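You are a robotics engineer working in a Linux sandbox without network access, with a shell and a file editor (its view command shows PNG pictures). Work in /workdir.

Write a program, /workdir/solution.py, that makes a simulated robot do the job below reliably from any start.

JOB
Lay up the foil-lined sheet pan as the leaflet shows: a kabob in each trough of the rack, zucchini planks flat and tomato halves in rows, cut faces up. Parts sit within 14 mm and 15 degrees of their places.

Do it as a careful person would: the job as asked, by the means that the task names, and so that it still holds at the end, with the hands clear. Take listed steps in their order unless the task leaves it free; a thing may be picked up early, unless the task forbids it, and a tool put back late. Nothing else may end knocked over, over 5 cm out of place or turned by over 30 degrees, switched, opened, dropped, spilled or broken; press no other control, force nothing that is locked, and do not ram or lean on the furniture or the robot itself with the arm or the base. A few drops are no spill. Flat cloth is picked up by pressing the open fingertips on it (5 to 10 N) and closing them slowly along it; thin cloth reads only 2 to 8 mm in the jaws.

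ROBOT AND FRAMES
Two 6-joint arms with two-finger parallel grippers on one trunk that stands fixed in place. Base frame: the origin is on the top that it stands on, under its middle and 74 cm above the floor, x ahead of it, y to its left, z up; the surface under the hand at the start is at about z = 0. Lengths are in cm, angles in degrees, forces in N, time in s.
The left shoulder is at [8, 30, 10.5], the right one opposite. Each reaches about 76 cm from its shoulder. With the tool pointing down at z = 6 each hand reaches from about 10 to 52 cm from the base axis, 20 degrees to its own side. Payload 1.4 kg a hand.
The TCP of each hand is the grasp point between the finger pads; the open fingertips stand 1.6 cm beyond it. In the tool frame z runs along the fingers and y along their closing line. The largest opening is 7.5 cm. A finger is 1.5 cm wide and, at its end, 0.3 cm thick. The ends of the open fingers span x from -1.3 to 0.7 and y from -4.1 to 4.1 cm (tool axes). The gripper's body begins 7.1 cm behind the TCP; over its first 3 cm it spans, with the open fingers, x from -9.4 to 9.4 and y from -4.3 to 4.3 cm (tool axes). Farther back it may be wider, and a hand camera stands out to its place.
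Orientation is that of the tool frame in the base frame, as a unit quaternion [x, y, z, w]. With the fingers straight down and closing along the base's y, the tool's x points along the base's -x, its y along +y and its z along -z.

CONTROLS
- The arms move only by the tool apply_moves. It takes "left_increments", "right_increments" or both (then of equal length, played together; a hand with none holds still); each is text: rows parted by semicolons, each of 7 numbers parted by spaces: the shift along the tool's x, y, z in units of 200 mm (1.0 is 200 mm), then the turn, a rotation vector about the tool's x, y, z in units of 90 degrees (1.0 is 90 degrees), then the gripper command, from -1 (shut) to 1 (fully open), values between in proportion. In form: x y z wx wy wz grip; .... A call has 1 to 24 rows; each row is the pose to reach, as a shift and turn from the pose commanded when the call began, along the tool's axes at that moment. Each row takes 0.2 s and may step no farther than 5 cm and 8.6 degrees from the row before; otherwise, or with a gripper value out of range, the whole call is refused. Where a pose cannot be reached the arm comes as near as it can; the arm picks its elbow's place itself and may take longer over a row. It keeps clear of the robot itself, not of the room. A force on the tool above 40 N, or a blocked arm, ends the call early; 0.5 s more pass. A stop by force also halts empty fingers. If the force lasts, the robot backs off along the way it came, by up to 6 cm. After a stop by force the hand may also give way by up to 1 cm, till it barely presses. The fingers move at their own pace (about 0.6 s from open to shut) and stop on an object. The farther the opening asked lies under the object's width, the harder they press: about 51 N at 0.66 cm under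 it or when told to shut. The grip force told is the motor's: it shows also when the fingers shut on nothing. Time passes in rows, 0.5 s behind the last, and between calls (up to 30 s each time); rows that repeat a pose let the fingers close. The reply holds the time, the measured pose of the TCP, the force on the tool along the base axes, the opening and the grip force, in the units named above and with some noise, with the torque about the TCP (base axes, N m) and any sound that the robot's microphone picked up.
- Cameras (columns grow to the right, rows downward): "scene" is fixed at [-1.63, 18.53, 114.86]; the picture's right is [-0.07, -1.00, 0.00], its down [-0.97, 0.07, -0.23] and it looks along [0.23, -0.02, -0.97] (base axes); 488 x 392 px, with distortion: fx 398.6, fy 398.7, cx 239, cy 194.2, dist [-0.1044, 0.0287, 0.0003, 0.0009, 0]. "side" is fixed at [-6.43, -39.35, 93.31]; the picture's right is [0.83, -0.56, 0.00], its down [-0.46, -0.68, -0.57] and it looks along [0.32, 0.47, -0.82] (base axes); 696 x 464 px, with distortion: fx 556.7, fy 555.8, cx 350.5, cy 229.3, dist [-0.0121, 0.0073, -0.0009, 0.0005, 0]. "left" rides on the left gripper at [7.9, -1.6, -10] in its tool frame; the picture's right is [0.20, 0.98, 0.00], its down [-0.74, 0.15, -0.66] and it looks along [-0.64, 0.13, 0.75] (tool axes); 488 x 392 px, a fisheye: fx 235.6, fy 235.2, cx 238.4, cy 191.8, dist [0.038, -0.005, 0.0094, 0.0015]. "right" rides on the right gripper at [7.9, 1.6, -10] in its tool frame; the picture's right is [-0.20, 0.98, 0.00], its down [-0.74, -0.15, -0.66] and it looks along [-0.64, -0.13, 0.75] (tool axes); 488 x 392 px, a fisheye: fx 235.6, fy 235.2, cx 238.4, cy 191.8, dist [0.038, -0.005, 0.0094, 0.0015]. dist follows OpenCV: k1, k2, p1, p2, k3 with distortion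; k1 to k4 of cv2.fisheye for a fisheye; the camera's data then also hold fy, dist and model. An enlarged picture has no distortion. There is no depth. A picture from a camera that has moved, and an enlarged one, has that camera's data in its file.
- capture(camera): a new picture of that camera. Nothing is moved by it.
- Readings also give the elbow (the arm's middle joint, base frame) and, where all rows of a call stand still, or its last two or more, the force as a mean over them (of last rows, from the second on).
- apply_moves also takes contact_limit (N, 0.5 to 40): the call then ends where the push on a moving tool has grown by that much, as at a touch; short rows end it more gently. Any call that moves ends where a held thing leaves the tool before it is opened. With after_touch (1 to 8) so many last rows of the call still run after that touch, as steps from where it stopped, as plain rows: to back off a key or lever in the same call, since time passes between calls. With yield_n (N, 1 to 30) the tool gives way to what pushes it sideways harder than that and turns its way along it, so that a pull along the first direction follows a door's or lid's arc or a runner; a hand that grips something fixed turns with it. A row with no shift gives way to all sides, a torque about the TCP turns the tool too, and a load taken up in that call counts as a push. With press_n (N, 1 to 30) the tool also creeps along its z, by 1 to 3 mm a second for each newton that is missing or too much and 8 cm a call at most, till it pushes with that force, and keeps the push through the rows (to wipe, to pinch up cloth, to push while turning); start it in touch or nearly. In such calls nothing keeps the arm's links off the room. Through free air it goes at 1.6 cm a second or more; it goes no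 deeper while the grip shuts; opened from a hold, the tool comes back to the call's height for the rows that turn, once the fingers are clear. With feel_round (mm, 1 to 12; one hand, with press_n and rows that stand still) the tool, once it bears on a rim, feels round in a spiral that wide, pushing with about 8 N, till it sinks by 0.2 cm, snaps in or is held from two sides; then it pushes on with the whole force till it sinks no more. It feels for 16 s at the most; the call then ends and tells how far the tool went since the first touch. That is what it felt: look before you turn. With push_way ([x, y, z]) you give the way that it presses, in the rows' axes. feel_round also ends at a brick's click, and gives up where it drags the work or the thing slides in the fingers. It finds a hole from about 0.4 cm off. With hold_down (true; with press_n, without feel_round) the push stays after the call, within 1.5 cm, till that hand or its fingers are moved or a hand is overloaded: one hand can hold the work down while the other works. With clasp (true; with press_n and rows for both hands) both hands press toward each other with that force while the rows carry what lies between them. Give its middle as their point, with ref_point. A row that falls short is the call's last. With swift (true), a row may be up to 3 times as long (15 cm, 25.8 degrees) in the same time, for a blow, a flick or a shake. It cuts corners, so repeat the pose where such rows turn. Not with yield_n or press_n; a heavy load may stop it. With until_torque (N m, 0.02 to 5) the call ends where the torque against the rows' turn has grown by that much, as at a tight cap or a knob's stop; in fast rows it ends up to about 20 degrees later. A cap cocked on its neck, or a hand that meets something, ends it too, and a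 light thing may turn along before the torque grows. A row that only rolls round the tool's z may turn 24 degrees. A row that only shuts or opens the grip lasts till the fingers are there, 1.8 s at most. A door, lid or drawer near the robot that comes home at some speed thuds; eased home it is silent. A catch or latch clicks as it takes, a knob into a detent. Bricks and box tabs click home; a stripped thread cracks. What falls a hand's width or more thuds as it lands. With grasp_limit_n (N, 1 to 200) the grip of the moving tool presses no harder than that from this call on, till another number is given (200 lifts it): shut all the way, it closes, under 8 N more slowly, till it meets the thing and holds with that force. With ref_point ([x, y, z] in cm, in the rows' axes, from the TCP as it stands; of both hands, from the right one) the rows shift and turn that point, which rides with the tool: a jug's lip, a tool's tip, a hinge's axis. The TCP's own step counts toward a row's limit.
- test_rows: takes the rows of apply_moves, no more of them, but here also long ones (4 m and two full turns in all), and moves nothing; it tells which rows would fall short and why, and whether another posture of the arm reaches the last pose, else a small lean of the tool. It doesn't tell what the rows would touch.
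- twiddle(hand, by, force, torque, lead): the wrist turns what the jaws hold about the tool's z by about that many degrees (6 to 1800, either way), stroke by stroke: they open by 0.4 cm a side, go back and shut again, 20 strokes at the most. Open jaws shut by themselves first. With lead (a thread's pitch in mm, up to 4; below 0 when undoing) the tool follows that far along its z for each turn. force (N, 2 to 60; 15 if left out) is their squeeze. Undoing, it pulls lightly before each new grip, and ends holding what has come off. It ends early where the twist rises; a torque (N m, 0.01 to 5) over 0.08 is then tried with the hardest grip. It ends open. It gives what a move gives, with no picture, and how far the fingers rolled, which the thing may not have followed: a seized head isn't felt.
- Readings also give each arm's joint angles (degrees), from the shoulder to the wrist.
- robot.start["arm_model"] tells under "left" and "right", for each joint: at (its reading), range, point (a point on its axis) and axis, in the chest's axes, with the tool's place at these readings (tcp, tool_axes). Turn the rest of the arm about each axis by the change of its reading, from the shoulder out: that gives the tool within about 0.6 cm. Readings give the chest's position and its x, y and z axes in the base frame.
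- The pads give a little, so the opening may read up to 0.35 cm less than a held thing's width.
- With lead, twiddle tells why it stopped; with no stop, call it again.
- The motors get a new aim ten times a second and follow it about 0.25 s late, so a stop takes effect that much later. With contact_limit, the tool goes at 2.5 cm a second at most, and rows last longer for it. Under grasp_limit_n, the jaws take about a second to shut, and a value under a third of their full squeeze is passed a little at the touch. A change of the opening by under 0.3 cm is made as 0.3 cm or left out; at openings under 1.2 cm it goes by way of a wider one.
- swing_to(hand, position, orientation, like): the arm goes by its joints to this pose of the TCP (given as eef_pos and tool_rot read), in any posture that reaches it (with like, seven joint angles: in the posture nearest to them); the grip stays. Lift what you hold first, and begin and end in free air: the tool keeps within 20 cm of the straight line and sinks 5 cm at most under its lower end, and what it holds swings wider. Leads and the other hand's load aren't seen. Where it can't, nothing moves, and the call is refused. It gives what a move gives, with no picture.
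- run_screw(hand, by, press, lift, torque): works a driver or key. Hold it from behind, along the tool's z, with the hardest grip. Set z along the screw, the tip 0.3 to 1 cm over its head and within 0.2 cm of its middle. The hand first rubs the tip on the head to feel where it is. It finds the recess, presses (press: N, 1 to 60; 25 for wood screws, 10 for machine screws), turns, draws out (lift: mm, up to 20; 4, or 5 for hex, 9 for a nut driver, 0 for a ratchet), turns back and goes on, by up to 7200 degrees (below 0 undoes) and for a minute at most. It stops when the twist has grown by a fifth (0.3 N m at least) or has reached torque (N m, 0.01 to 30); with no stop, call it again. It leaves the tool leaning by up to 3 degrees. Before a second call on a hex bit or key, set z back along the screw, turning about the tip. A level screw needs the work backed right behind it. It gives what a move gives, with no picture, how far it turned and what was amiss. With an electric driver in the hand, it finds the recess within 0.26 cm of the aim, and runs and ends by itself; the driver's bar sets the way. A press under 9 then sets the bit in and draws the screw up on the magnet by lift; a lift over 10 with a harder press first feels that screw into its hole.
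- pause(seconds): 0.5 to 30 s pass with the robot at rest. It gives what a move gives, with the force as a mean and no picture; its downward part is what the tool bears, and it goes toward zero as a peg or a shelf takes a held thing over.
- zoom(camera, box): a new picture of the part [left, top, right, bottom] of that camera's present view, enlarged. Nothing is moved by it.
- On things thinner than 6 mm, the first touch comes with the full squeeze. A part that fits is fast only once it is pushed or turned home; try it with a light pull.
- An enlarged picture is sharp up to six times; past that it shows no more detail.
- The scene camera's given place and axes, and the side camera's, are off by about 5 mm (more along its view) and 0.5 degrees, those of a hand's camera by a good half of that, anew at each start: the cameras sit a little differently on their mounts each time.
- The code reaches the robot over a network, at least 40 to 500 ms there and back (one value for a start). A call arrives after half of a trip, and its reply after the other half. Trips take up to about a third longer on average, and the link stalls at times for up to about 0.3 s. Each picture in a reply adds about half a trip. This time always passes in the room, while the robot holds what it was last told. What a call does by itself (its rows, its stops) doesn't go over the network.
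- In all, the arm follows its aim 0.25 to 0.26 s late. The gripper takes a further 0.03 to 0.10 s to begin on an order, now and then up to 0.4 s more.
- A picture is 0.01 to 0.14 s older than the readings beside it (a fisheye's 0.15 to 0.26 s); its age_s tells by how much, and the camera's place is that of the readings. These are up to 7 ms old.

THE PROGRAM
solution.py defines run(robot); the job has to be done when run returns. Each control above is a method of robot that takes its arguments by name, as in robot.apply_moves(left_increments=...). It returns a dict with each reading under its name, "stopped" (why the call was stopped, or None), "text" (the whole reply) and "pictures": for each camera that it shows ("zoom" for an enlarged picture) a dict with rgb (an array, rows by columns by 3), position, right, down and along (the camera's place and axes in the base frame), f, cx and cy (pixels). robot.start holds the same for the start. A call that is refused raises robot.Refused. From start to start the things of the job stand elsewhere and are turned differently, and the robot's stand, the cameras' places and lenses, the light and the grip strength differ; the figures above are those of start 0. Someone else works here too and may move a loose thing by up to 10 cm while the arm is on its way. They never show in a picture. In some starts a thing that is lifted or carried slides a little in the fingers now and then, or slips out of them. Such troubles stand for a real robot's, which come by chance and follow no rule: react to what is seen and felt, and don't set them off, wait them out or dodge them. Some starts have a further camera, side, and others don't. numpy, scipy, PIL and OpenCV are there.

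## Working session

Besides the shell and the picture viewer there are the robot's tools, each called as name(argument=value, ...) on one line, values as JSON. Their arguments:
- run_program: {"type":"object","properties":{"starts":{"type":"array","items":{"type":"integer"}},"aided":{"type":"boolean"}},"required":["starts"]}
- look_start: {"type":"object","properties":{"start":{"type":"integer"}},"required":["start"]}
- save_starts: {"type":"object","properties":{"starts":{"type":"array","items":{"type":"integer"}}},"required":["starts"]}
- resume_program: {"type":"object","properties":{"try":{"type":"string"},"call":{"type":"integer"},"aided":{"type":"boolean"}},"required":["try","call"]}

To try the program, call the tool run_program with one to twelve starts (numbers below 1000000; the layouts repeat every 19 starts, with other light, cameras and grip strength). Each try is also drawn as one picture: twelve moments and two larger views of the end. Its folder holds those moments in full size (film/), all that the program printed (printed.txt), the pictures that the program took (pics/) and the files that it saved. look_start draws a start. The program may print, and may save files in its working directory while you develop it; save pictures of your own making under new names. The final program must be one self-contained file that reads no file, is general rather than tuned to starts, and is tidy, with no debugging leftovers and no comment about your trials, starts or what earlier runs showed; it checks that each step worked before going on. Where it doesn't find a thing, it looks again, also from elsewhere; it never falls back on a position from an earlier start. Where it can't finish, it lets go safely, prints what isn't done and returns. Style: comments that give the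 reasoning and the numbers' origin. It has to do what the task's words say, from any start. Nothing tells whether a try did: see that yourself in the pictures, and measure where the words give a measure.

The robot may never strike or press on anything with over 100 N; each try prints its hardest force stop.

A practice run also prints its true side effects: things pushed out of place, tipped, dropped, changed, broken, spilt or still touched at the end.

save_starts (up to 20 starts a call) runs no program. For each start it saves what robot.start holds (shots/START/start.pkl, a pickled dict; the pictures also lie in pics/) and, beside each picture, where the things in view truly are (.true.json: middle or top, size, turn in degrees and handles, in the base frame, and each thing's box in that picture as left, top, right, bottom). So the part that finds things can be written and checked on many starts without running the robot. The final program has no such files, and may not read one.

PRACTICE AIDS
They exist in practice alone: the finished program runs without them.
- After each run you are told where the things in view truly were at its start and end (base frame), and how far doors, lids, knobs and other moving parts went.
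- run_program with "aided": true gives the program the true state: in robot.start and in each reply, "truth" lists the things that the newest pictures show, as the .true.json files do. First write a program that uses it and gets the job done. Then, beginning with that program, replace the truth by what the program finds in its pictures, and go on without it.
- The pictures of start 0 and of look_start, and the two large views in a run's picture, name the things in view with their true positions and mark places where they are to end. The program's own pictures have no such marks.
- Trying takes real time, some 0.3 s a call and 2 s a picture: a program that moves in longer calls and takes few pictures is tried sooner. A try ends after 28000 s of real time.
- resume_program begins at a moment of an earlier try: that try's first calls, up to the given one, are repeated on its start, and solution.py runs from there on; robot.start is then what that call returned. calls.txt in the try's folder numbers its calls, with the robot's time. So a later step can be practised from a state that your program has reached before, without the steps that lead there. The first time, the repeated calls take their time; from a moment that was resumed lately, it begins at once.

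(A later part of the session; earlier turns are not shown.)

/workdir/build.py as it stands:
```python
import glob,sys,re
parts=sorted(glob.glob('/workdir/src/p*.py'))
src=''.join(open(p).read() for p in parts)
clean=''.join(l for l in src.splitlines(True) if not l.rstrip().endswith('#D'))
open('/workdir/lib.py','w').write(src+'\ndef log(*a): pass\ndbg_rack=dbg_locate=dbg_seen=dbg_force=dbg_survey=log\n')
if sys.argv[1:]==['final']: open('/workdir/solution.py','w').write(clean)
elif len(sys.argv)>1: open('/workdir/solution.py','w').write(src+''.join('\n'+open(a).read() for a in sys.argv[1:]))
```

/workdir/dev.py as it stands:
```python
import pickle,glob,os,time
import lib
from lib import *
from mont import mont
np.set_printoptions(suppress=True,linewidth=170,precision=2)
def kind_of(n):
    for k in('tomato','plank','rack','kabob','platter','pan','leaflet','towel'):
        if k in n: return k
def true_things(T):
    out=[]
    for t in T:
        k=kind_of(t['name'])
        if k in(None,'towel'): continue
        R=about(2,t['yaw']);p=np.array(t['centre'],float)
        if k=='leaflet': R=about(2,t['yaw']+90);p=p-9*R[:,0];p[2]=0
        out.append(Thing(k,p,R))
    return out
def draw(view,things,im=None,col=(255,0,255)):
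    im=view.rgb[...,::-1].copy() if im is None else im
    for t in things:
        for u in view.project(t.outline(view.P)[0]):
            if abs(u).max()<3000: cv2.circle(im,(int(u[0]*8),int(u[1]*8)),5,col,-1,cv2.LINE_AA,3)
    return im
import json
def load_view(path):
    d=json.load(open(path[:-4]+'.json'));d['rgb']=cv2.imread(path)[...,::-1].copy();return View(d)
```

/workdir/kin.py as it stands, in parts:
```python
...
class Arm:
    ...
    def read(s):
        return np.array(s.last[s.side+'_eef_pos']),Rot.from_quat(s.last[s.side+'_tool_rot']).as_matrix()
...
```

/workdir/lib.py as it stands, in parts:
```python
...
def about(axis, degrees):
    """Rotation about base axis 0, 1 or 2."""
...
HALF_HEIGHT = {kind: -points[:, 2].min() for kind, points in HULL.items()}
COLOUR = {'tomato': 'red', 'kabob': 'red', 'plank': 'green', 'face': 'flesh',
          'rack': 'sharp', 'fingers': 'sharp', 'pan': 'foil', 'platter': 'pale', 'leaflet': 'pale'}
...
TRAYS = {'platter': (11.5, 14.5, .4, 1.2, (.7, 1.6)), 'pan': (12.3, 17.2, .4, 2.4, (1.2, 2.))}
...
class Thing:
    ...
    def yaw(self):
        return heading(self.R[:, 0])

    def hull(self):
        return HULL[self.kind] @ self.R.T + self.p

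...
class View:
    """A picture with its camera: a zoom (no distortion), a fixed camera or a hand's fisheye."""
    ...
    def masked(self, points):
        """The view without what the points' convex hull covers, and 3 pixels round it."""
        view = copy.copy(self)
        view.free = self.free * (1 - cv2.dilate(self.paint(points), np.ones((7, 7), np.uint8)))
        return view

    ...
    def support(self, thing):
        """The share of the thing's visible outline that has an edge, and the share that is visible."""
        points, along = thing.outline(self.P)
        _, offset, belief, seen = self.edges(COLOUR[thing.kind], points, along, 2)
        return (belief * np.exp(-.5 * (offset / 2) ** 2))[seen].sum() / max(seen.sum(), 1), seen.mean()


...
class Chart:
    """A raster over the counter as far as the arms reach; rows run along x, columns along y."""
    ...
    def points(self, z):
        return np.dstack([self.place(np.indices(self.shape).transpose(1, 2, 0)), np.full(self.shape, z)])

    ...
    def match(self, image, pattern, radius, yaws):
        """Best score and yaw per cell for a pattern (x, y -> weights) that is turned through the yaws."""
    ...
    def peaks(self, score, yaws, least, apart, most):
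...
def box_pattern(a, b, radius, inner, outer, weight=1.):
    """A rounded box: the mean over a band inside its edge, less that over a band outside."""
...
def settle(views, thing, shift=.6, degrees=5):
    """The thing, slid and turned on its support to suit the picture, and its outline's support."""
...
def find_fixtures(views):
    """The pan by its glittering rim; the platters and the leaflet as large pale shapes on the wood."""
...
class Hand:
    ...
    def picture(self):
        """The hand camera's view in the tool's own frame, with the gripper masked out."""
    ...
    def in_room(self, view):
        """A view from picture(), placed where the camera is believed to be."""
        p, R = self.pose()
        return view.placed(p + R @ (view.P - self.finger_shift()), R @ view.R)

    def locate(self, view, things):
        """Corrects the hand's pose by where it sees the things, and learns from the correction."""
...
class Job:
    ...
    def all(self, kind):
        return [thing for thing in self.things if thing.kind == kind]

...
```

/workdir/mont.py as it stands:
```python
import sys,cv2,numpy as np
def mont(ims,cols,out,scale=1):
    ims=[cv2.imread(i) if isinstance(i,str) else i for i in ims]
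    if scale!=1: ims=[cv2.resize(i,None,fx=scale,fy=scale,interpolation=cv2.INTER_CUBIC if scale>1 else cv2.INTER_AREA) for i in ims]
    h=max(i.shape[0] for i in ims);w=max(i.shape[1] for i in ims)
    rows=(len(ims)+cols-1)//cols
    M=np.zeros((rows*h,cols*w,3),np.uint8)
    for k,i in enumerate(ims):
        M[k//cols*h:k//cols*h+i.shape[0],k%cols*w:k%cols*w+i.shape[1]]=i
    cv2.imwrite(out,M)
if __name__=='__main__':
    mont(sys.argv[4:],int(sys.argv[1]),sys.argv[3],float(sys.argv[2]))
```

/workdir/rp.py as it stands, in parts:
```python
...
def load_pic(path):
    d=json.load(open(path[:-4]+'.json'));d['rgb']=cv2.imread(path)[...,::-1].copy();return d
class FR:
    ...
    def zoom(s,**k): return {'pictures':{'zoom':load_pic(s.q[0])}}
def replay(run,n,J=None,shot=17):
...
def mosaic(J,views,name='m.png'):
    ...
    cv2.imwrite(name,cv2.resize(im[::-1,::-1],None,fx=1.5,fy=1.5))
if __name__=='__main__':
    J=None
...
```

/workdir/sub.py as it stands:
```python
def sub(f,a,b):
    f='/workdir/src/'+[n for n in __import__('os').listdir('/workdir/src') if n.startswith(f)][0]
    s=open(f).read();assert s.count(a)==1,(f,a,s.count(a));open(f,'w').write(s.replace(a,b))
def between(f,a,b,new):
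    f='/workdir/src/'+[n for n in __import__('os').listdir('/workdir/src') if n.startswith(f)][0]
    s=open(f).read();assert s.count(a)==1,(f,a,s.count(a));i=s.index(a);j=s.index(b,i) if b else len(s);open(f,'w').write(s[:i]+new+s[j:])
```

View /workdir/m.png

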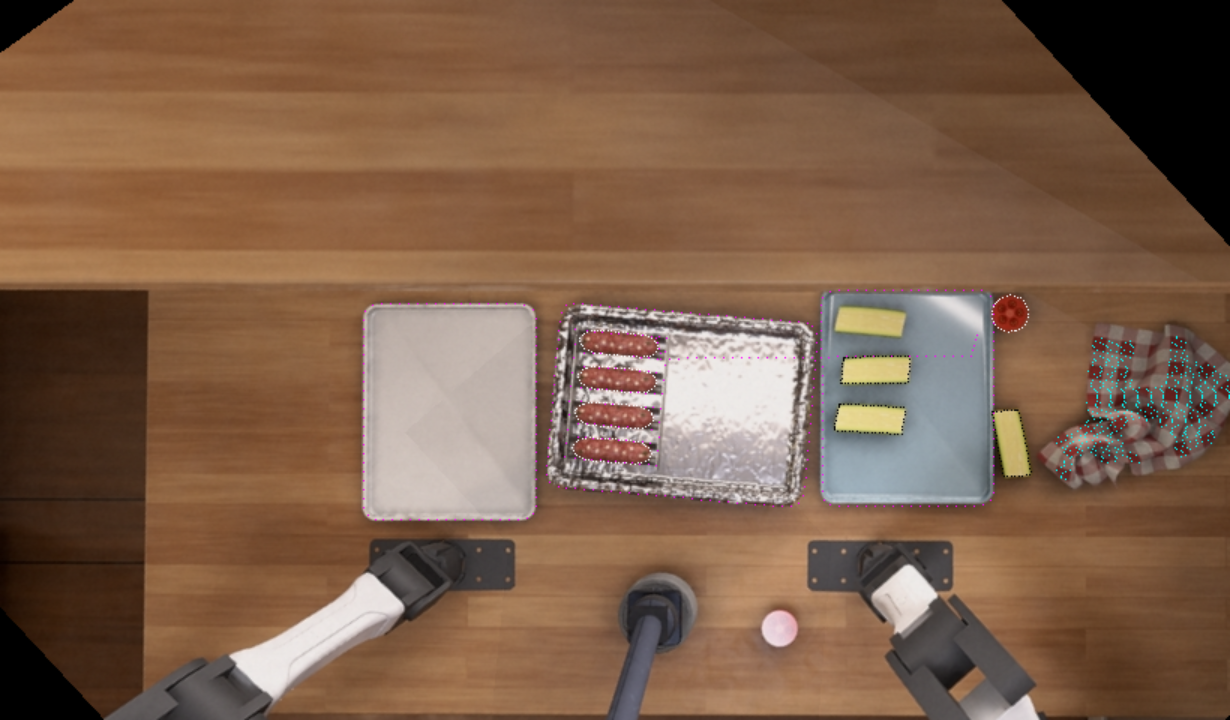

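```bash
cd /workdir; cat > l1.py <<'E'
from dev import *
L={};P={}
shots=sorted(int(s) for s in os.listdir('shots') if s.isdigit())
for s in shots:
    for f in glob.glob(f'shots/{s}/pics/*.true.json'):
        T=json.load(open(f));T=T if isinstance(T,list) else T.get('things',T)
        for t in true_things(T):
            if t.kind=='leaflet': L[s%19]=t
            if t.kind=='pan': P[s%19]=t
for k in range(19): print(k,P[k].p[:2],P[k].yaw.round(), (L[k].p[:2],round(L[k].yaw),L[k].p[:2]-P[k].p[:2]) if k in L else None)
pickle.dump({k:(t.p,t.R) for k,t in L.items()},open('leaf.pkl','wb'))
for s in shots:
    st=pickle.load(open(f'shots/{s}/start.pkl','rb'));v=View(st['pictures']['scene'])
    F=find_fixtures([v]);pan=[t for t in F if t.kind=='pan'];le=[t for t in F if t.kind=='leaflet']
    print(s,s%19,v.P.round(),'side' in st['pictures'],[( (t.p-pan[0].p)[:2].round(1),round(t.yaw),np.round(v.support(t),2)) for t in le] if pan else 'nopan')
E
python3 l1.py
```

```text
0 [25.8 19. ] 1.0 (array([47.2, 17.5]), 0, array([21.4, -1.5]))
1 [33.9  7.5] -3.0 None
2 [35.3  8.7] -6.0 None
3 [39.1 -3.2] -1.0 (array([57.4 , -4.64]), -1, array([18.3 , -1.44]))
4 [37.1  3.2] 3.0 None
5 [38.6 -2.9] 1.0 None
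6 [38.1 -2. ] 3.0 None
7 [39.7 19.5] -4.0 None
8 [36.9 17.2] -3.0 None
9 [37.4  3. ] 0.0 None
10 [33.2 -2.6] 3.0 (array([51.71, -4.99]), -2, array([18.51, -2.39]))
11 [29.4  8.3] 3.0 (array([46.3 , 10.24]), 1, array([16.9 ,  1.94]))
12 [40.2 15.3] 3.0 None
13 [38.2 17.8] 2.0 None
14 [37.6  8.1] 6.0 None
15 [37.8 -1.9] 1.0 None
16 [38.4  6.4] -3.0 None
17 [27.8 -2.9] -4.0 (array([45.72,  1.07]), 4, array([17.92,  3.97]))
18 [32.4 18. ] 0.0 None
0 0 [ -2.  19. 115.] True [(array([20.8, -1.8]), 0, array([0.68, 1.  ]))]
1 1 [  4.  28. 107.] True [(array([17.8, -1.5]), -2, array([0.74, 1.  ]))]
2 2 [  5.  16. 119.] True [(array([19.5, -3.9]), -1, array([0.86, 1.  ]))]
3 3 [-14.  -3. 148.] True [(array([17.7, -1. ]), -1, array([0.87, 1.  ]))]
4 4 [-12.  35. 149.] True [(array([18.4,  0.4]), -1, array([0.66, 1.  ]))]
5 5 [-13.  -3. 150.] True [(array([17.5,  2.7]), 0, array([0.89, 1.  ]))]
6 6 [  6.  24. 116.] True [(array([18.1,  2.1]), -2, array([0.93, 1.  ]))]
7 7 [-12.  60. 146.] True [(array([15.5, -1.6]), -1, array([0.84, 1.  ]))]
8 8 [-10.   0. 114.] True [(array([18.5,  0.9]), 0, array([0.9, 1. ]))]
9 9 [ 21.  -8. 116.] True [(array([18.6,  2.6]), -2, array([0.93, 1.  ]))]
10 10 [  2.  18. 112.] True [(array([17.7, -2. ]), -2, array([0.88, 1.  ]))]
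11 11 [  8.  41. 107.] True [(array([16.1,  1.2]), 0, array([0.63, 1.  ]))]
12 12 [ 11.  27. 110.] True [(array([16.7, -3.9]), -1, array([0.92, 1.  ]))]
13 13 [-16.  49. 141.] True [(array([18.1,  1.5]), -2, array([0.91, 1.  ]))]
14 14 [ -4.  30. 123.] True [(array([17.5, -0.5]), 0, array([0.6, 1. ]))]
15 15 [  3. -35. 111.] True [(array([19.2, -0.5]), 1, array([0.66, 1.  ]))]
16 16 [  4.  38. 115.] True [(array([16.6,  2.1]), 0, array([0.56, 1.  ]))]
17 17 [-19.  -8. 147.] True [(array([17.1,  3.9]), 4, array([0.92, 1.  ]))]
18 18 [ -3.  29. 153.] True [(array([17.9, -3.9]), -2, array([0.59, 1.  ]))]
19 0 [ -2.  17. 115.] True [(array([20.6,  0.4]), 0, array([0.64, 1.  ]))]
21 2 [  8.  40. 116.] True [(array([19.5, -3.8]), -1, array([0.81, 1.  ]))]
28 9 [ -0.  40. 143.] True [(array([18.5,  2.7]), -1, array([0.62, 1.  ]))]
30 11 [  0. -18. 110.] True [(array([16.2,  2. ]), 1, array([0.85, 1.  ]))]
36 17 [  0. -12. 115.] True [(array([17. ,  3.8]), 4, array([0.92, 1.  ]))]
38 0 [ 16.  20. 118.] True [(array([20.6, -1.8]), 0, array([0.6, 1. ]))]
40 2 [  5.  31. 117.] True [(array([19.5, -3.5]), -1, array([0.89, 1.  ]))]
47 9 [ 17. -27. 111.] True [(array([18.5,  3. ]), -1, array([0.85, 1.  ]))]
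49 11 [ 10.  36. 146.] True [(array([32. , 56.6]), 1, array([0.39, 0.92]))]
55 17 [ -2. -61.  93.] True [(array([16.7,  4. ]), 4, array([0.44, 1.  ]))]
200 10 [ -4.  18. 110.] True [(array([17.5, -2.2]), -2, array([0.89, 1.  ]))]
201 11 [ 14.  23. 113.] True [(array([16.1,  1.1]), 1, array([0.53, 1.  ]))]
202 12 [  7.   9. 109.] True [(array([16.8, -3.9]), -1, array([0.92, 1.  ]))]
203 13 [  1.  -4. 109.] True [(array([18. ,  1.7]), -2, array([0.92, 1.  ]))]
204 14 [  4.  39. 124.] True [(array([17.5,  0.6]), 0, array([0.57, 1.  ]))]
205 15 [ -4. -39. 146.] True [(array([18.7, -0.9]), 0, array([0.67, 1.  ]))]
206 16 [-14.  47. 145.] True [(array([16.6,  1.2]), 0, array([0.68, 1.  ]))]
207 17 [ -9.   4. 113.] True [(array([17.1,  3.8]), 3, array([0.91, 1.  ]))]
208 18 [  1.  21. 118.] True [(array([18.2, -0.8]), -1, array([0.6, 1. ]))]
209 0 [-15.  27. 110.] True [(array([20.8, -1.6]), 0, array([0.6, 1. ]))]
210 1 [  8.  31. 108.] True [(array([17.9, -1.6]), -2, array([0.56, 1.  ]))]
211 2 [  8.   2. 119.] True [(array([19.5, -3.8]), 0, array([0.89, 1.  ]))]
212 3 [ -2.  14. 115.] True [(array([17.7, -1.6]), -1, array([0.9, 1. ]))]
213 4 [  2.  17. 119.] True [(array([18.8,  0.3]), -1, array([0.84, 1.  ]))]
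214 5 [ -3.  -6. 117.] True [(array([18. ,  1.8]), 0, array([0.91, 1.  ]))]
215 6 [ 20.  27. 117.] True [(array([18.,  2.]), -2, array([0.86, 1.  ]))]
216 7 [  8.  20. 120.] True [(array([15.5, -1.4]), 0, array([0.87, 1.  ]))]
217 8 [  5.  24. 120.] True [(array([18.2,  0.9]), 0, array([0.91, 1.  ]))]
218 9 [-10.  42. 140.] True [(array([18.5,  2.9]), -1, array([0.58, 1.  ]))]
219 10 [  1.  18. 112.] True [(array([17.6, -1.9]), -1, array([0.88, 1.  ]))]
220 11 [ 11.  33. 147.] True [(array([29.9, 57.1]), 0, array([0.36, 0.92]))]
221 12 [  8.  28. 109.] True [(array([16.5, -4.1]), -2, array([0.92, 1.  ]))]
222 13 [  4.  38. 112.] True [(array([17.9,  1.9]), -2, array([0.88, 1.  ]))]
223 14 [ 21.  31. 128.] True [(array([17.2, -0.8]), 0, array([0.51, 1.  ]))]
224 15 [-27.  65. 124.] True [(array([19. , -1.9]), 1, array([0.53, 1.  ]))]
225 16 [  8.  14. 119.] True [(array([16.5,  0.9]), 1, array([0.67, 1.  ]))]
226 17 [ -9.  -7. 150.] True [(array([16.9,  4. ]), 4, array([0.91, 1.  ]))]
227 18 [  5.  15. 154.] True [(array([18.1, -4. ]), -1, array([0.65, 1.  ]))]
228 0 [-19.  36. 145.] True [(array([20.7, -1.9]), 0, array([0.78, 1.  ]))]
229 1 [  8.  25. 109.] True [(array([17.9, -1.6]), -2, array([0.76, 1.  ]))]
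230 2 [  6.  12. 119.] True [(array([19.6, -4.4]), -1, array([0.88, 1.  ]))]
231 3 [  3.  -6. 116.] True [(array([17.7, -1.4]), -1, array([0.93, 1.  ]))]
232 4 [  4.  33. 117.] True [(array([18.5,  0.3]), -2, array([0.67, 1.  ]))]
233 5 [  9.   0. 120.] True [(array([18. ,  1.7]), -1, array([0.92, 1.  ]))]
234 6 [-16.  34. 144.] True [(array([18.1,  2.1]), -2, array([0.89, 1.  ]))]
235 7 [ 27.  35. 121.] True [(array([15.2, -1.8]), -1, array([0.9, 1. ]))]
236 8 [ -3.   3. 117.] True [(array([18.2,  1.1]), 0, array([0.87, 1.  ]))]
237 9 [  1. -14. 111.] True [(array([18.6,  2.6]), -2, array([0.93, 1.  ]))]
238 10 [  3.  14. 113.] True [(array([17.5, -2.4]), -2, array([0.87, 1.  ]))]
239 11 [ 22.  40. 109.] True [(array([15.9,  4.8]), 1, array([0.41, 1.  ]))]
240 12 [  6.  26. 108.] True [(array([16.4, -3.9]), 0, array([0.92, 1.  ]))]
241 13 [ -3.  36. 147.] True [(array([17.8,  1.5]), -2, array([0.94, 1.  ]))]
242 14 [-14.  31. 157.] True [(array([17.4, -0.5]), 0, array([0.61, 1.  ]))]
243 15 [-58. 108. 127.] True nopan
244 16 [  3.  29. 117.] True [(array([16.7,  1.5]), 1, array([0.6, 1. ]))]
245 17 [ 15.  33. 113.] True [(array([16.9,  3. ]), 4, array([0.59, 1.  ]))]
246 18 [ 22.  31. 120.] True [(array([17.8, -3.7]), -1, array([0.62, 1.  ]))]
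247 0 [ -8.  25. 149.] True [(array([20.5, -1.9]), 0, array([0.71, 1.  ]))]
248 1 [ -9.  29. 140.] True [(array([17.7, -1.6]), -2, array([0.52, 1.  ]))]
249 2 [ 21.  12. 122.] True [(array([19.4, -4. ]), -1, array([0.93, 1.  ]))]
250 3 [-28.   1. 143.] True [(array([17.5, -0.6]), -1, array([0.91, 1.  ]))]
251 4 [-17.  49. 102.] True [(array([18.7, -0.1]), -1, array([0.54, 1.  ]))]
252 5 [-9. 63. 90.] True [(array([ 12.9, -39.2]), -2, array([0.25, 1.  ]))]
253 6 [  6.  26. 115.] True [(array([18.1,  2. ]), -2, array([0.91, 1.  ]))]
254 7 [-12.  40. 113.] True [(array([15.7, -1.3]), 0, array([0.89, 1.  ]))]
255 8 [  6.  24. 120.] True [(array([18.1,  0.9]), 0, array([0.9, 1. ]))]
256 9 [-12. -56.  86.] True [(array([17.9,  5.9]), -4, array([0.3, 1. ]))]
257 10 [ 13.  22. 114.] True [(array([17.4, -2.2]), -2, array([0.88, 1.  ]))]
258 11 [  9.  43. 144.] True [(array([33.1, 57. ]), 0, array([0.68, 0.89]))]
259 12 [  9.  -4. 109.] True [(array([16.6, -4. ]), -1, array([0.94, 1.  ]))]
```

```bash
cd /workdir && python3 - <<'E'
from PIL import Image
fs=[f'shots/{s}/pics/000_scene.png' for s in (49,258,252,239)]+[f'runs/065_start1005/pics/{n}.png' for n in ('018_left','021_left','024_left','026_left','034_right','037_right','039_right','042_right')]
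ims=[Image.open(f).resize((400,321)) for f in fs]
M=Image.new('RGB',(1600,963))
for i,im in enumerate(ims): M.paste(im,((i%4)*400,(i//4)*321))
M.save('m.png')
E
```

```text
(no output)
```

View /workdir/m.png

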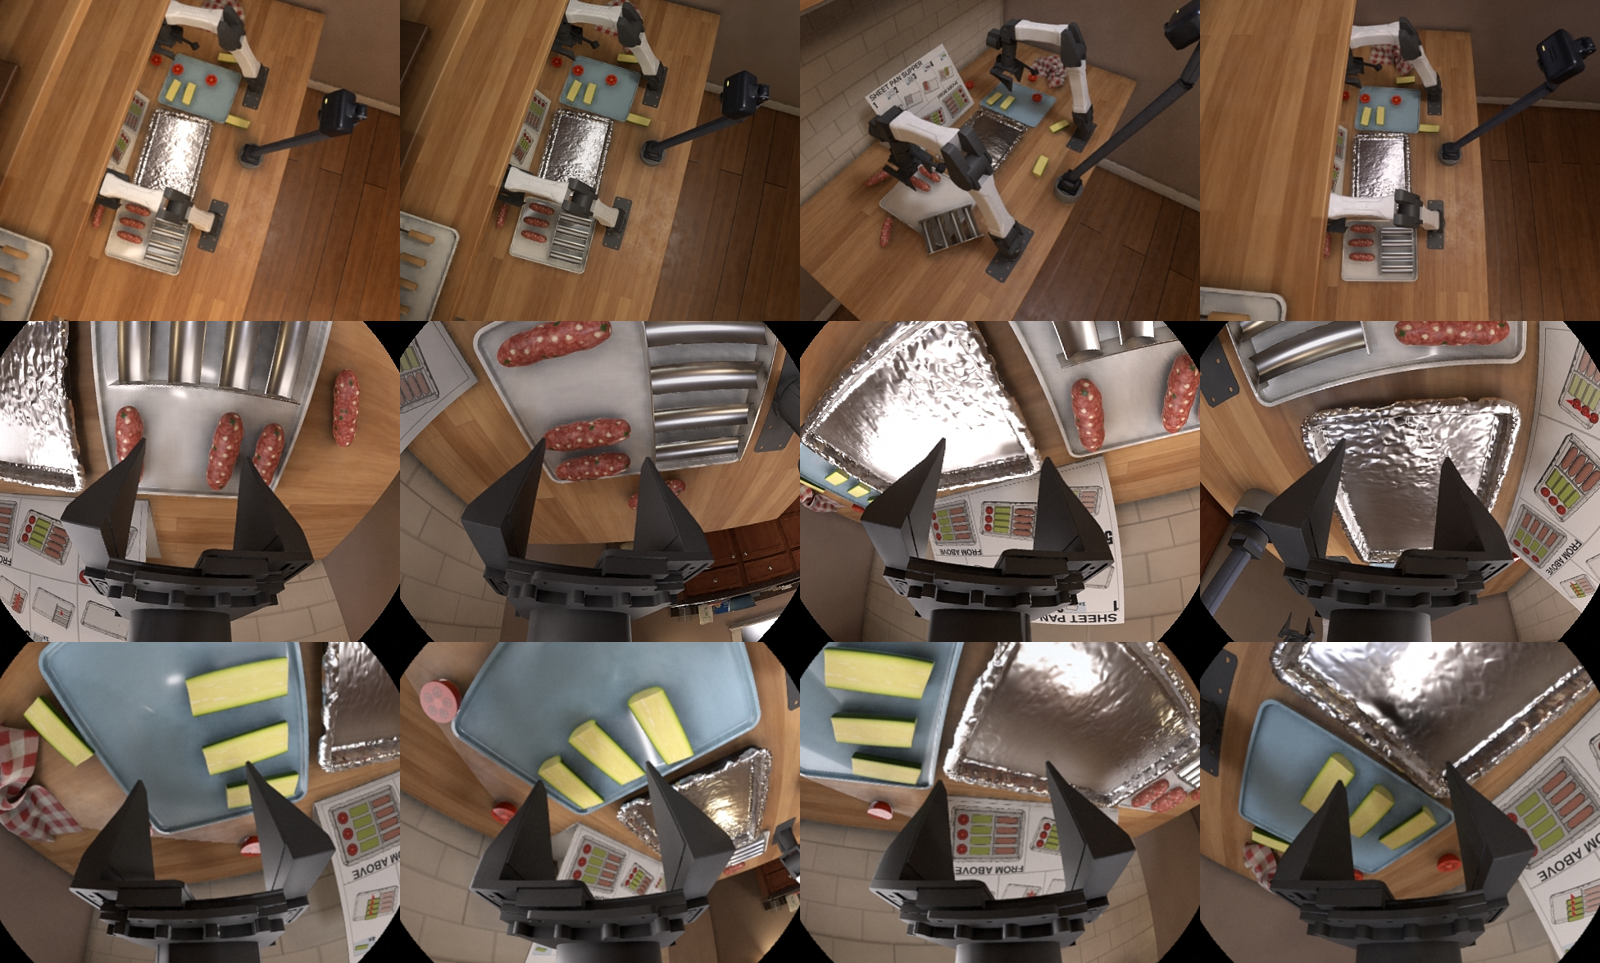

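```bash
cd /workdir && cat > e10.py <<'E'
from sub import *
between('p3','def find_fixtures(views):','def floor_at','''def find_fixtures(views, known=()):
    """The known things, and the fixtures that they lack: the pan, found by its glittering rim, and
    the platters and the leaflet, found as large pale shapes on the wood."""
    chart = Chart(.5)
    maps = chart.mosaic(views, ['pale', 'foil', 'glitter'], 1.5)[0]
    maps['foil'] = (maps['foil'] + maps['glitter']) / 2                 # a platter is pale too
    found = list(known)
    for kind, pattern, radius, yaws, count in (
            ('pan', box_pattern(12.3, 17.2, 1.8, (-1.6, -.2), (.4, 1.8)), 24, range(-44, 45, 3), 1),
            ('platter', box_pattern(11.5, 14.5, 1.8, (-1.8, -.3), (.3, 1.8)), 21, range(0, 180, 3), 2),
            ('leaflet', leaflet_pattern, 26, range(-20, 21, 2), 1)):
        if any(thing.kind == kind for thing in known):
            continue
        score, best_yaw = chart.match(maps[COLOUR[kind]], pattern, radius, yaws)
        for other in found:
            behind, beside, _ = np.moveaxis(chart.points(0) - other.p, -1, 0)
            if other.kind in TRAYS:
                score[np.hypot(behind, beside) < 13] = 0
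            if other.kind == 'pan':
                # The platters stand beside the pan, and the leaflet right behind it. The pale wall
                # or a tray on the shelf would pass for either.
                score[(behind > 17) if kind == 'platter' else (np.abs(behind - 23) > 10) | (np.abs(beside) > 18)] = 0
        for xy, yaw in chart.peaks(score, best_yaw, .35, 18, count):
            found.append(settle(views, Thing(kind, [*xy, HALF_HEIGHT[kind]], about(2, yaw)), .8, 2)[0])
    return found


''')
E
python3 e10.py && python3 build.py && cat > l2.py <<'E'
from rp import *
class Pic:
    def __init__(s,d): s.d=d
    def capture(s,camera): return {'pictures':{camera:s.d}}
def hand_views(run,J):
    out=[]
    for h in J.hands:
        fs=[f for f in sorted(glob.glob(f'runs/{run}/pics/*_{h.side}.png'))[1:] if int(os.path.basename(f)[:3])<46]
        for f in fs:
            d=load_pic(f);v=View(d)
            s=-1 if h.side=='left' else 1
            Rc=np.array([[-.2*s,.98,0],[-.74,-.15*s,-.66],[-.64,-.13*s,.75]]).T;u,_,w=np.linalg.svd(Rc);Rc=u@w
            h.R=v.R@Rc.T;h.p=v.P-h.R@[7.9,1.6*s,-10];h.width=7.5;h.grip=1;h.robot=Pic(d)
            view=h.picture();h.locate(view,J.things);out.append(h.in_room(view))
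    return out
if __name__=='__main__':
  ims=[]
  for run in sorted(glob.glob('runs/065_*')):
    run=run[5:];n=int(os.path.basename(sorted(glob.glob(f'runs/{run}/pics/*zoom.png'))[0])[:3])
    J,views=replay(run,n);le=J.all('leaflet');J.things=[t for t in J.things if t.kind!='leaflet']
    V=hand_views(run,J)
    new=[t for t in find_fixtures(V,J.things) if t.kind=='leaflet']
    print('==',run,len(V),[(t.p[:2],round(t.yaw,1)) for t in le],[(t.p[:2],round(t.yaw,1)) for t in new])
    J.things+=new;mosaic(J,V,'v/l_%s.png'%run);ims.append(cv2.imread('v/l_%s.png'%run)[100:520,250:1050])
  cv2.imwrite('m.png',np.vstack([np.hstack(ims[i:i+2]) for i in range(0,6,2)]))
E
python3 l2.py | grep ==
```

```text
Traceback (most recent call last):
  File "/workdir/l2.py", line 20, in <module>
    J,views=replay(run,n);le=J.all('leaflet');J.things=[t for t in J.things if t.kind!='leaflet']
            ~~~~~~^^^^^^^
  File "/workdir/rp.py", line 17, in replay
    views=[load_view(d+'%03d_zoom.png'%k) for k in range(n,n+6)]
           ~~~~~~~~~^^^^^^^^^^^^^^^^^^^^^
  File "/workdir/dev.py", line 26, in load_view
    d=json.load(open(path[:-4]+'.json'));d['rgb']=cv2.imread(path)[...,::-1].copy();return View(d)
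                ~~~~^^^^^^^^^^^^^^^^^^^
FileNotFoundError: [Errno 2] No such file or directory: 'runs/065_start1000/pics/012_zoom.json'
```

View /workdir/m.png

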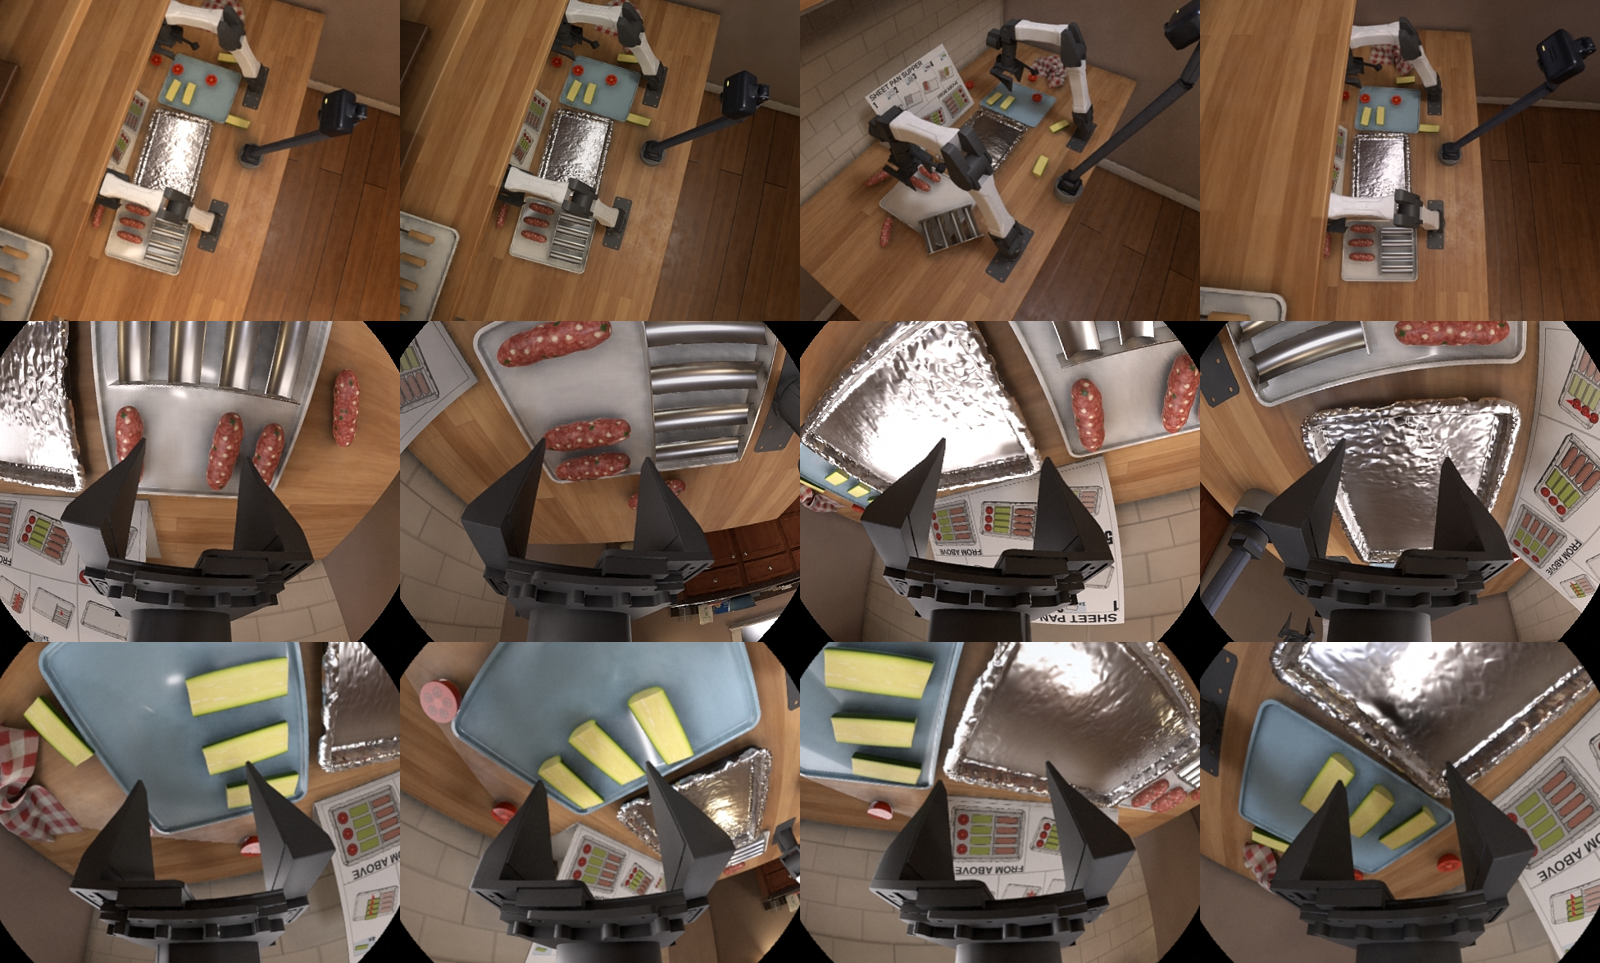

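```bash
cd /workdir && ls runs/065_start1000/pics/*.png | head -24 | xargs -n1 basename | tr '\n' ' '; python3 - <<'E'
s=open('rp.py').read()
s=s.replace("""    views=[load_view(d+'%03d_zoom.png'%k) for k in range(n,n+6)]
    J.robot.q=[d+'%03d_zoom.png'%(n+6)]
""","""    fs=[f for f in sorted(glob.glob(d+'*_zoom.png')) if int(os.path.basename(f)[:3])>=n]
    views=[load_view(f) for f in fs[:6]]
    J.robot.q=[fs[6]]
""")
open('rp.py','w').write(s)
s=open('l2.py').read()
s=s.replace("[1:] if int(os.path.basename(f)[:3])<46]","[1:] if int(os.path.basename(f)[:3])<int(os.path.basename(sorted(glob.glob(f'runs/{run}/pics/*zoom.png'))[8])[:3])]")
open('l2.py','w').write(s)
E
python3 l2.py | grep ==
```

```text
000_left.png 000_right.png 000_scene.png 000_side.png 007_zoom.png 008_zoom.png 009_zoom.png 010_zoom.png 011_zoom.png 013_zoom.png 014_zoom.png 018_left.png 021_left.png 024_left.png 026_left.png 033_right.png 036_right.png 038_right.png 041_right.png 045_zoom.png 046_zoom.png 047_zoom.png 048_zoom.png 049_zoom.png == 065_start1000 8 [(array([55.93, 11.73]), np.float64(-0.9))] [(array([71.94, 32.81]), np.float64(5.9))]
== 065_start1001 8 [(array([55.97, 18.84]), np.float64(-2.1))] [(array([52.7, 17.5]), np.float64(0.2))]
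== 065_start1002 8 [(array([55.46,  9.49]), np.float64(0.1))] [(array([55.07,  9.51]), np.float64(1.4))]
== 065_start1003 8 [(array([57.15, -2.18]), np.float64(-0.1))] [(array([56.71, -1.42]), np.float64(0.9))]
== 065_start1004 8 [(array([54.78,  8.02]), np.float64(-0.5))] [(array([53.12,  9.11]), np.float64(0.3))]
== 065_start1005 8 [] [(array([42.51,  0.63]), np.float64(2.0))]
== 065_start1006 8 [(array([51.01, 14.02]), np.float64(-0.7))] [(array([51.1 , 14.01]), np.float64(-1.0))]
== 065_start1007 8 [(array([48.23, 17.39]), np.float64(0.7))] [(array([48.46, 17.35]), np.float64(1.3))]
== 065_start1008 8 [(array([50.9 ,  5.99]), np.float64(-1.4))] [(array([49.63,  5.83]), np.float64(0.7))]
== 065_start1009 8 [(array([54.39,  4.85]), np.float64(-0.0))] [(array([54.14,  3.96]), np.float64(-1.4))]
```

View /workdir/m.png

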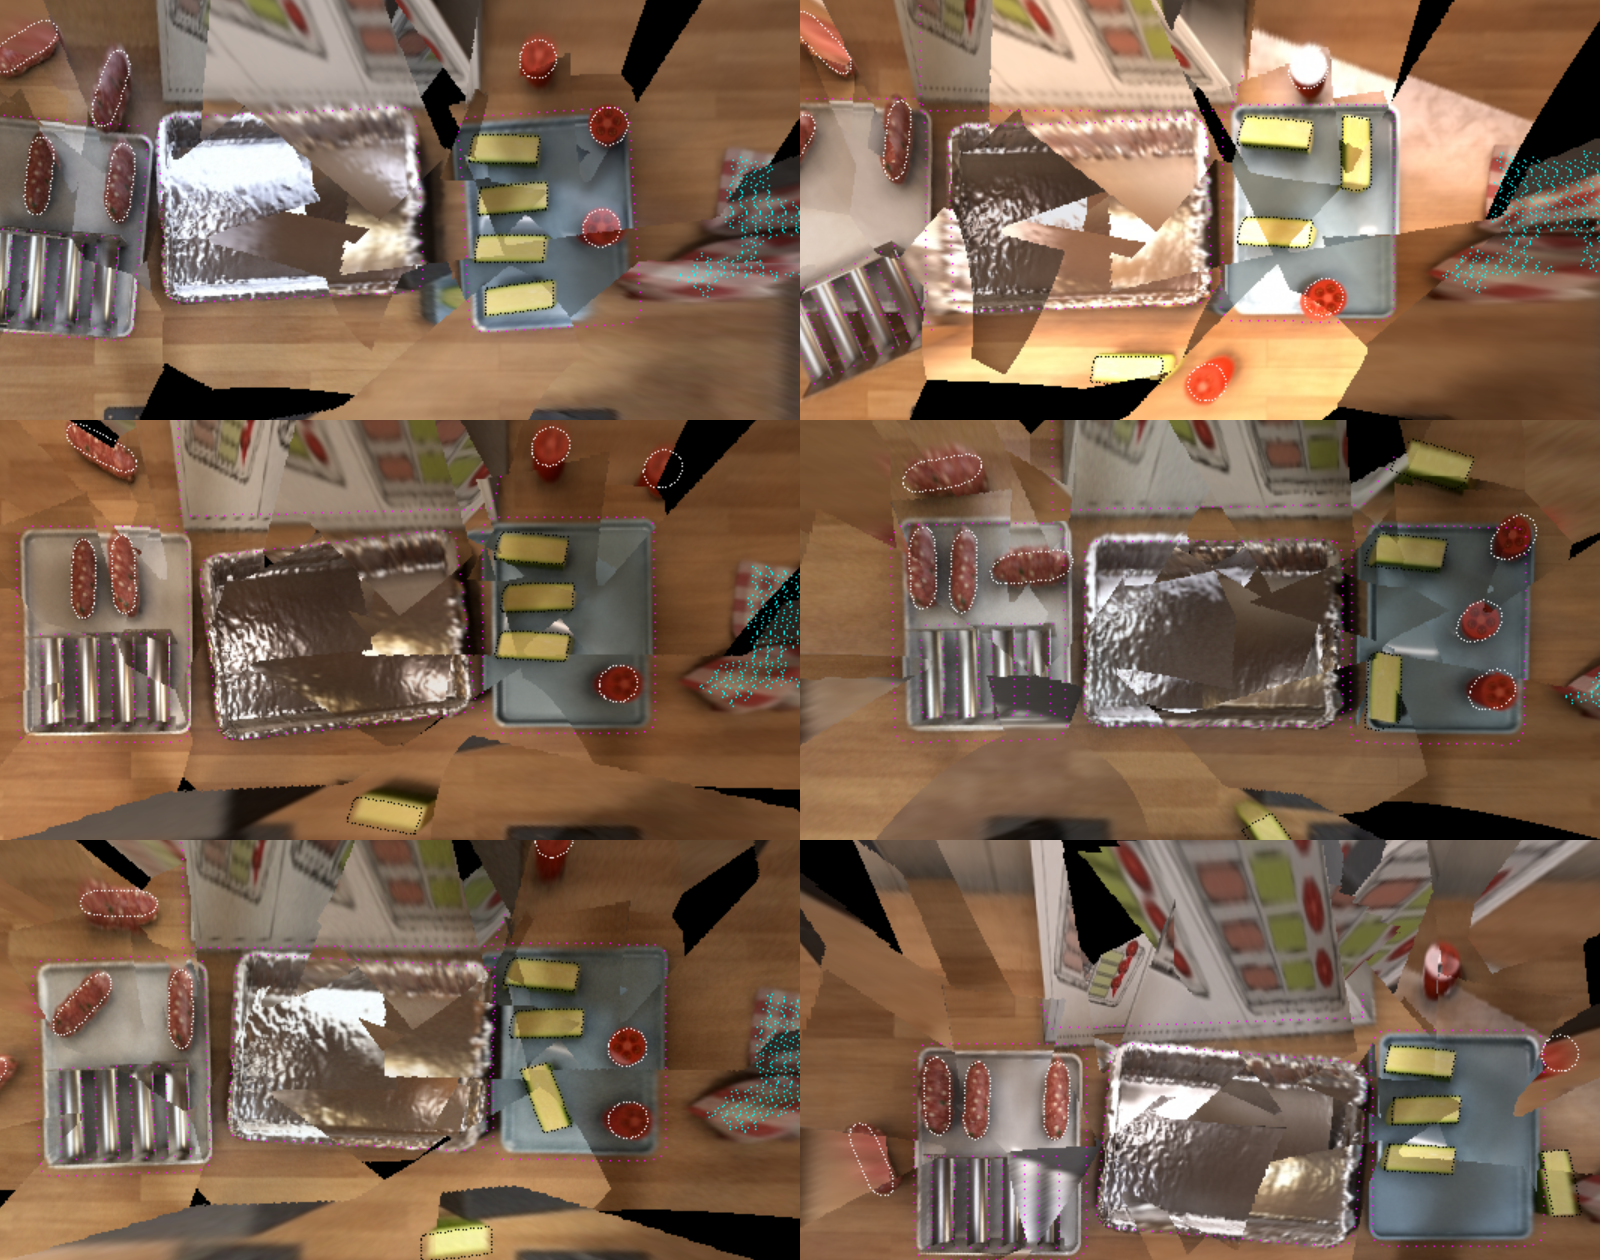

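```bash
cd /workdir && cat > l3.py <<'E'
from l2 import *
D=[]
for run in sorted(glob.glob('runs/065_*')):
    run=run[5:];n=int(os.path.basename(sorted(glob.glob(f'runs/{run}/pics/*zoom.png'))[0])[:3])
    J,views=replay(run,n);le=J.all('leaflet');J.things=[t for t in J.things if t.kind!='leaflet']
    V=hand_views(run,J);D.append((run,J.things,le,V,views))
pickle.dump(D,open('l3.pkl','wb'))
E
python3 l3.py >/dev/null; cat > l4.py <<'E'
from dev import *
D=pickle.load(open('l3.pkl','rb'))
chart=Chart(.5)
for run,things,le,V,views in D:
    pan=[t for t in things if t.kind=='pan'][0]
    ref=le[0].p[:2] if le else pan.p[:2]+[17.9,4]
    out=[]
    for name,W in(('hand',V),('scene',views)):
      for z in (1.5,.3):
        M=[v.masked(pan.hull()) for v in W]
        pale=chart.mosaic(M,['pale'],z)[0]['pale']
        score,yaw=chart.match(pale,leaflet_pattern,26,range(-20,21,2))
        b,s,_=np.moveaxis(chart.points(0)-pan.p,-1,0);score[(abs(b-23)>10)|(abs(s)>18)]=0
        for xy,y in chart.peaks(score,yaw,.0,18,1):
            t=settle(M,Thing('leaflet',[*xy,0],about(2,y)),.8,2)[0]
            out.append('%s %.1f: %.2f %s %d -> %s'%(name,z,score.max(),(xy-ref).round(1),y,(t.p[:2]-ref).round(1)))
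    print(run[-4:],' | '.join(out))
E
python3 l4.py
```

```text
1000 hand 1.5: 0.71 [-2.4  5.8] 0 -> [-2.4  5.8] | hand 0.3: 0.74 [-0.4 -0.7] 2 -> [-0.4 -0.2] | scene 1.5: 0.95 [-0.9 -0.2] 0 -> [0. 0.] | scene 0.3: 0.96 [0.1 0.3] 0 -> [0.  0.1]
1001 hand 1.5: 0.81 [-2.5 -1.3] 0 -> [-2.5 -1.3] | hand 0.3: 0.80 [-0.5 -0.3] -2 -> [-0.5 -0.3] | scene 1.5: 0.99 [-1.   0.2] -2 -> [0. 0.] | scene 0.3: 0.99 [ 0.  -0.3] -2 -> [ 0.  -0.1]
1002 hand 1.5: 0.86 [-2.  -0.5] 2 -> [-0.4  0.1] | hand 0.3: 0.86 [-0.5 -0.5] 2 -> [-0.1  0. ] | scene 1.5: 1.00 [-0.5  0.5] 0 -> [0. 0.] | scene 0.3: 1.00 [0. 0.] 0 -> [ 0. -0.]
1003 hand 1.5: 0.92 [-2.7  0.7] 0 -> [-2.5  0.5] | hand 0.3: 0.91 [-0.7  0.7] 0 -> [-0.2  0.7] | scene 1.5: 0.95 [-1.2  0.7] 0 -> [0. 0.] | scene 0.3: 0.95 [-0.2 -0.3] 0 -> [ 0.  -0.1]
1004 hand 1.5: 0.86 [-1.8  1. ] 0 -> [-1.7  1.1] | hand 0.3: 0.91 [-0.3 -0. ] 0 -> [-0.  -0.1] | scene 1.5: 1.00 [-0.8  0.5] 0 -> [0. 0.] | scene 0.3: 1.00 [-0.3 -0. ] 0 -> [ 0. -0.]
1005 hand 1.5: 0.88 [-2.8 -0.4] 2 -> [-2.7 -0.4] | hand 0.3: 0.93 [-1.3  0.1] 4 -> [-1.  -0.3] | scene 1.5: 0.21 [ -4.3 -21.9] -4 -> [ -4.1 -21.9] | scene 0.3: 0.21 [ -4.3 -21.9] -4 -> [ -4.1 -21.9]
1006 hand 1.5: 0.78 [-2. -1.] 0 -> [-1.2 -0.3] | hand 0.3: 0.77 [-0. -0.] -2 -> [0.2 0.1] | scene 1.5: 1.00 [-1.   0.5] 0 -> [0. 0.] | scene 0.3: 1.00 [-0. -0.] 0 -> [ 0. -0.]
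1007 hand 1.5: 0.93 [-2.2 -1.4] 2 -> [ 0.2 -0. ] | hand 0.3: 0.94 [-0.2 -0.4] 0 -> [0.4 0.1] | scene 1.5: 0.97 [-0.7  0.6] 0 -> [0. 0.] | scene 0.3: 0.98 [-0.2  0.1] 0 -> [ 0.  -0.1]
1008 hand 1.5: 0.91 [-2.4  0. ] 0 -> [-2.4 -0.2] | hand 0.3: 0.91 [-0.4  0.5] -2 -> [0.1 0. ] | scene 1.5: 0.99 [-0.4  0.5] -2 -> [0. 0.] | scene 0.3: 0.99 [0.1 0.5] -2 -> [ 0. -0.]
1009 hand 1.5: 0.79 [-2.4 -0.8] 2 -> [-2.   0.1] | hand 0.3: 0.84 [-0.4 -0.3] 0 -> [0.2 0.2] | scene 1.5: 0.97 [-0.4  0.7] 0 -> [0. 0.] | scene 0.3: 0.97 [0.1 0.2] 0 -> [ 0. -0.]
```

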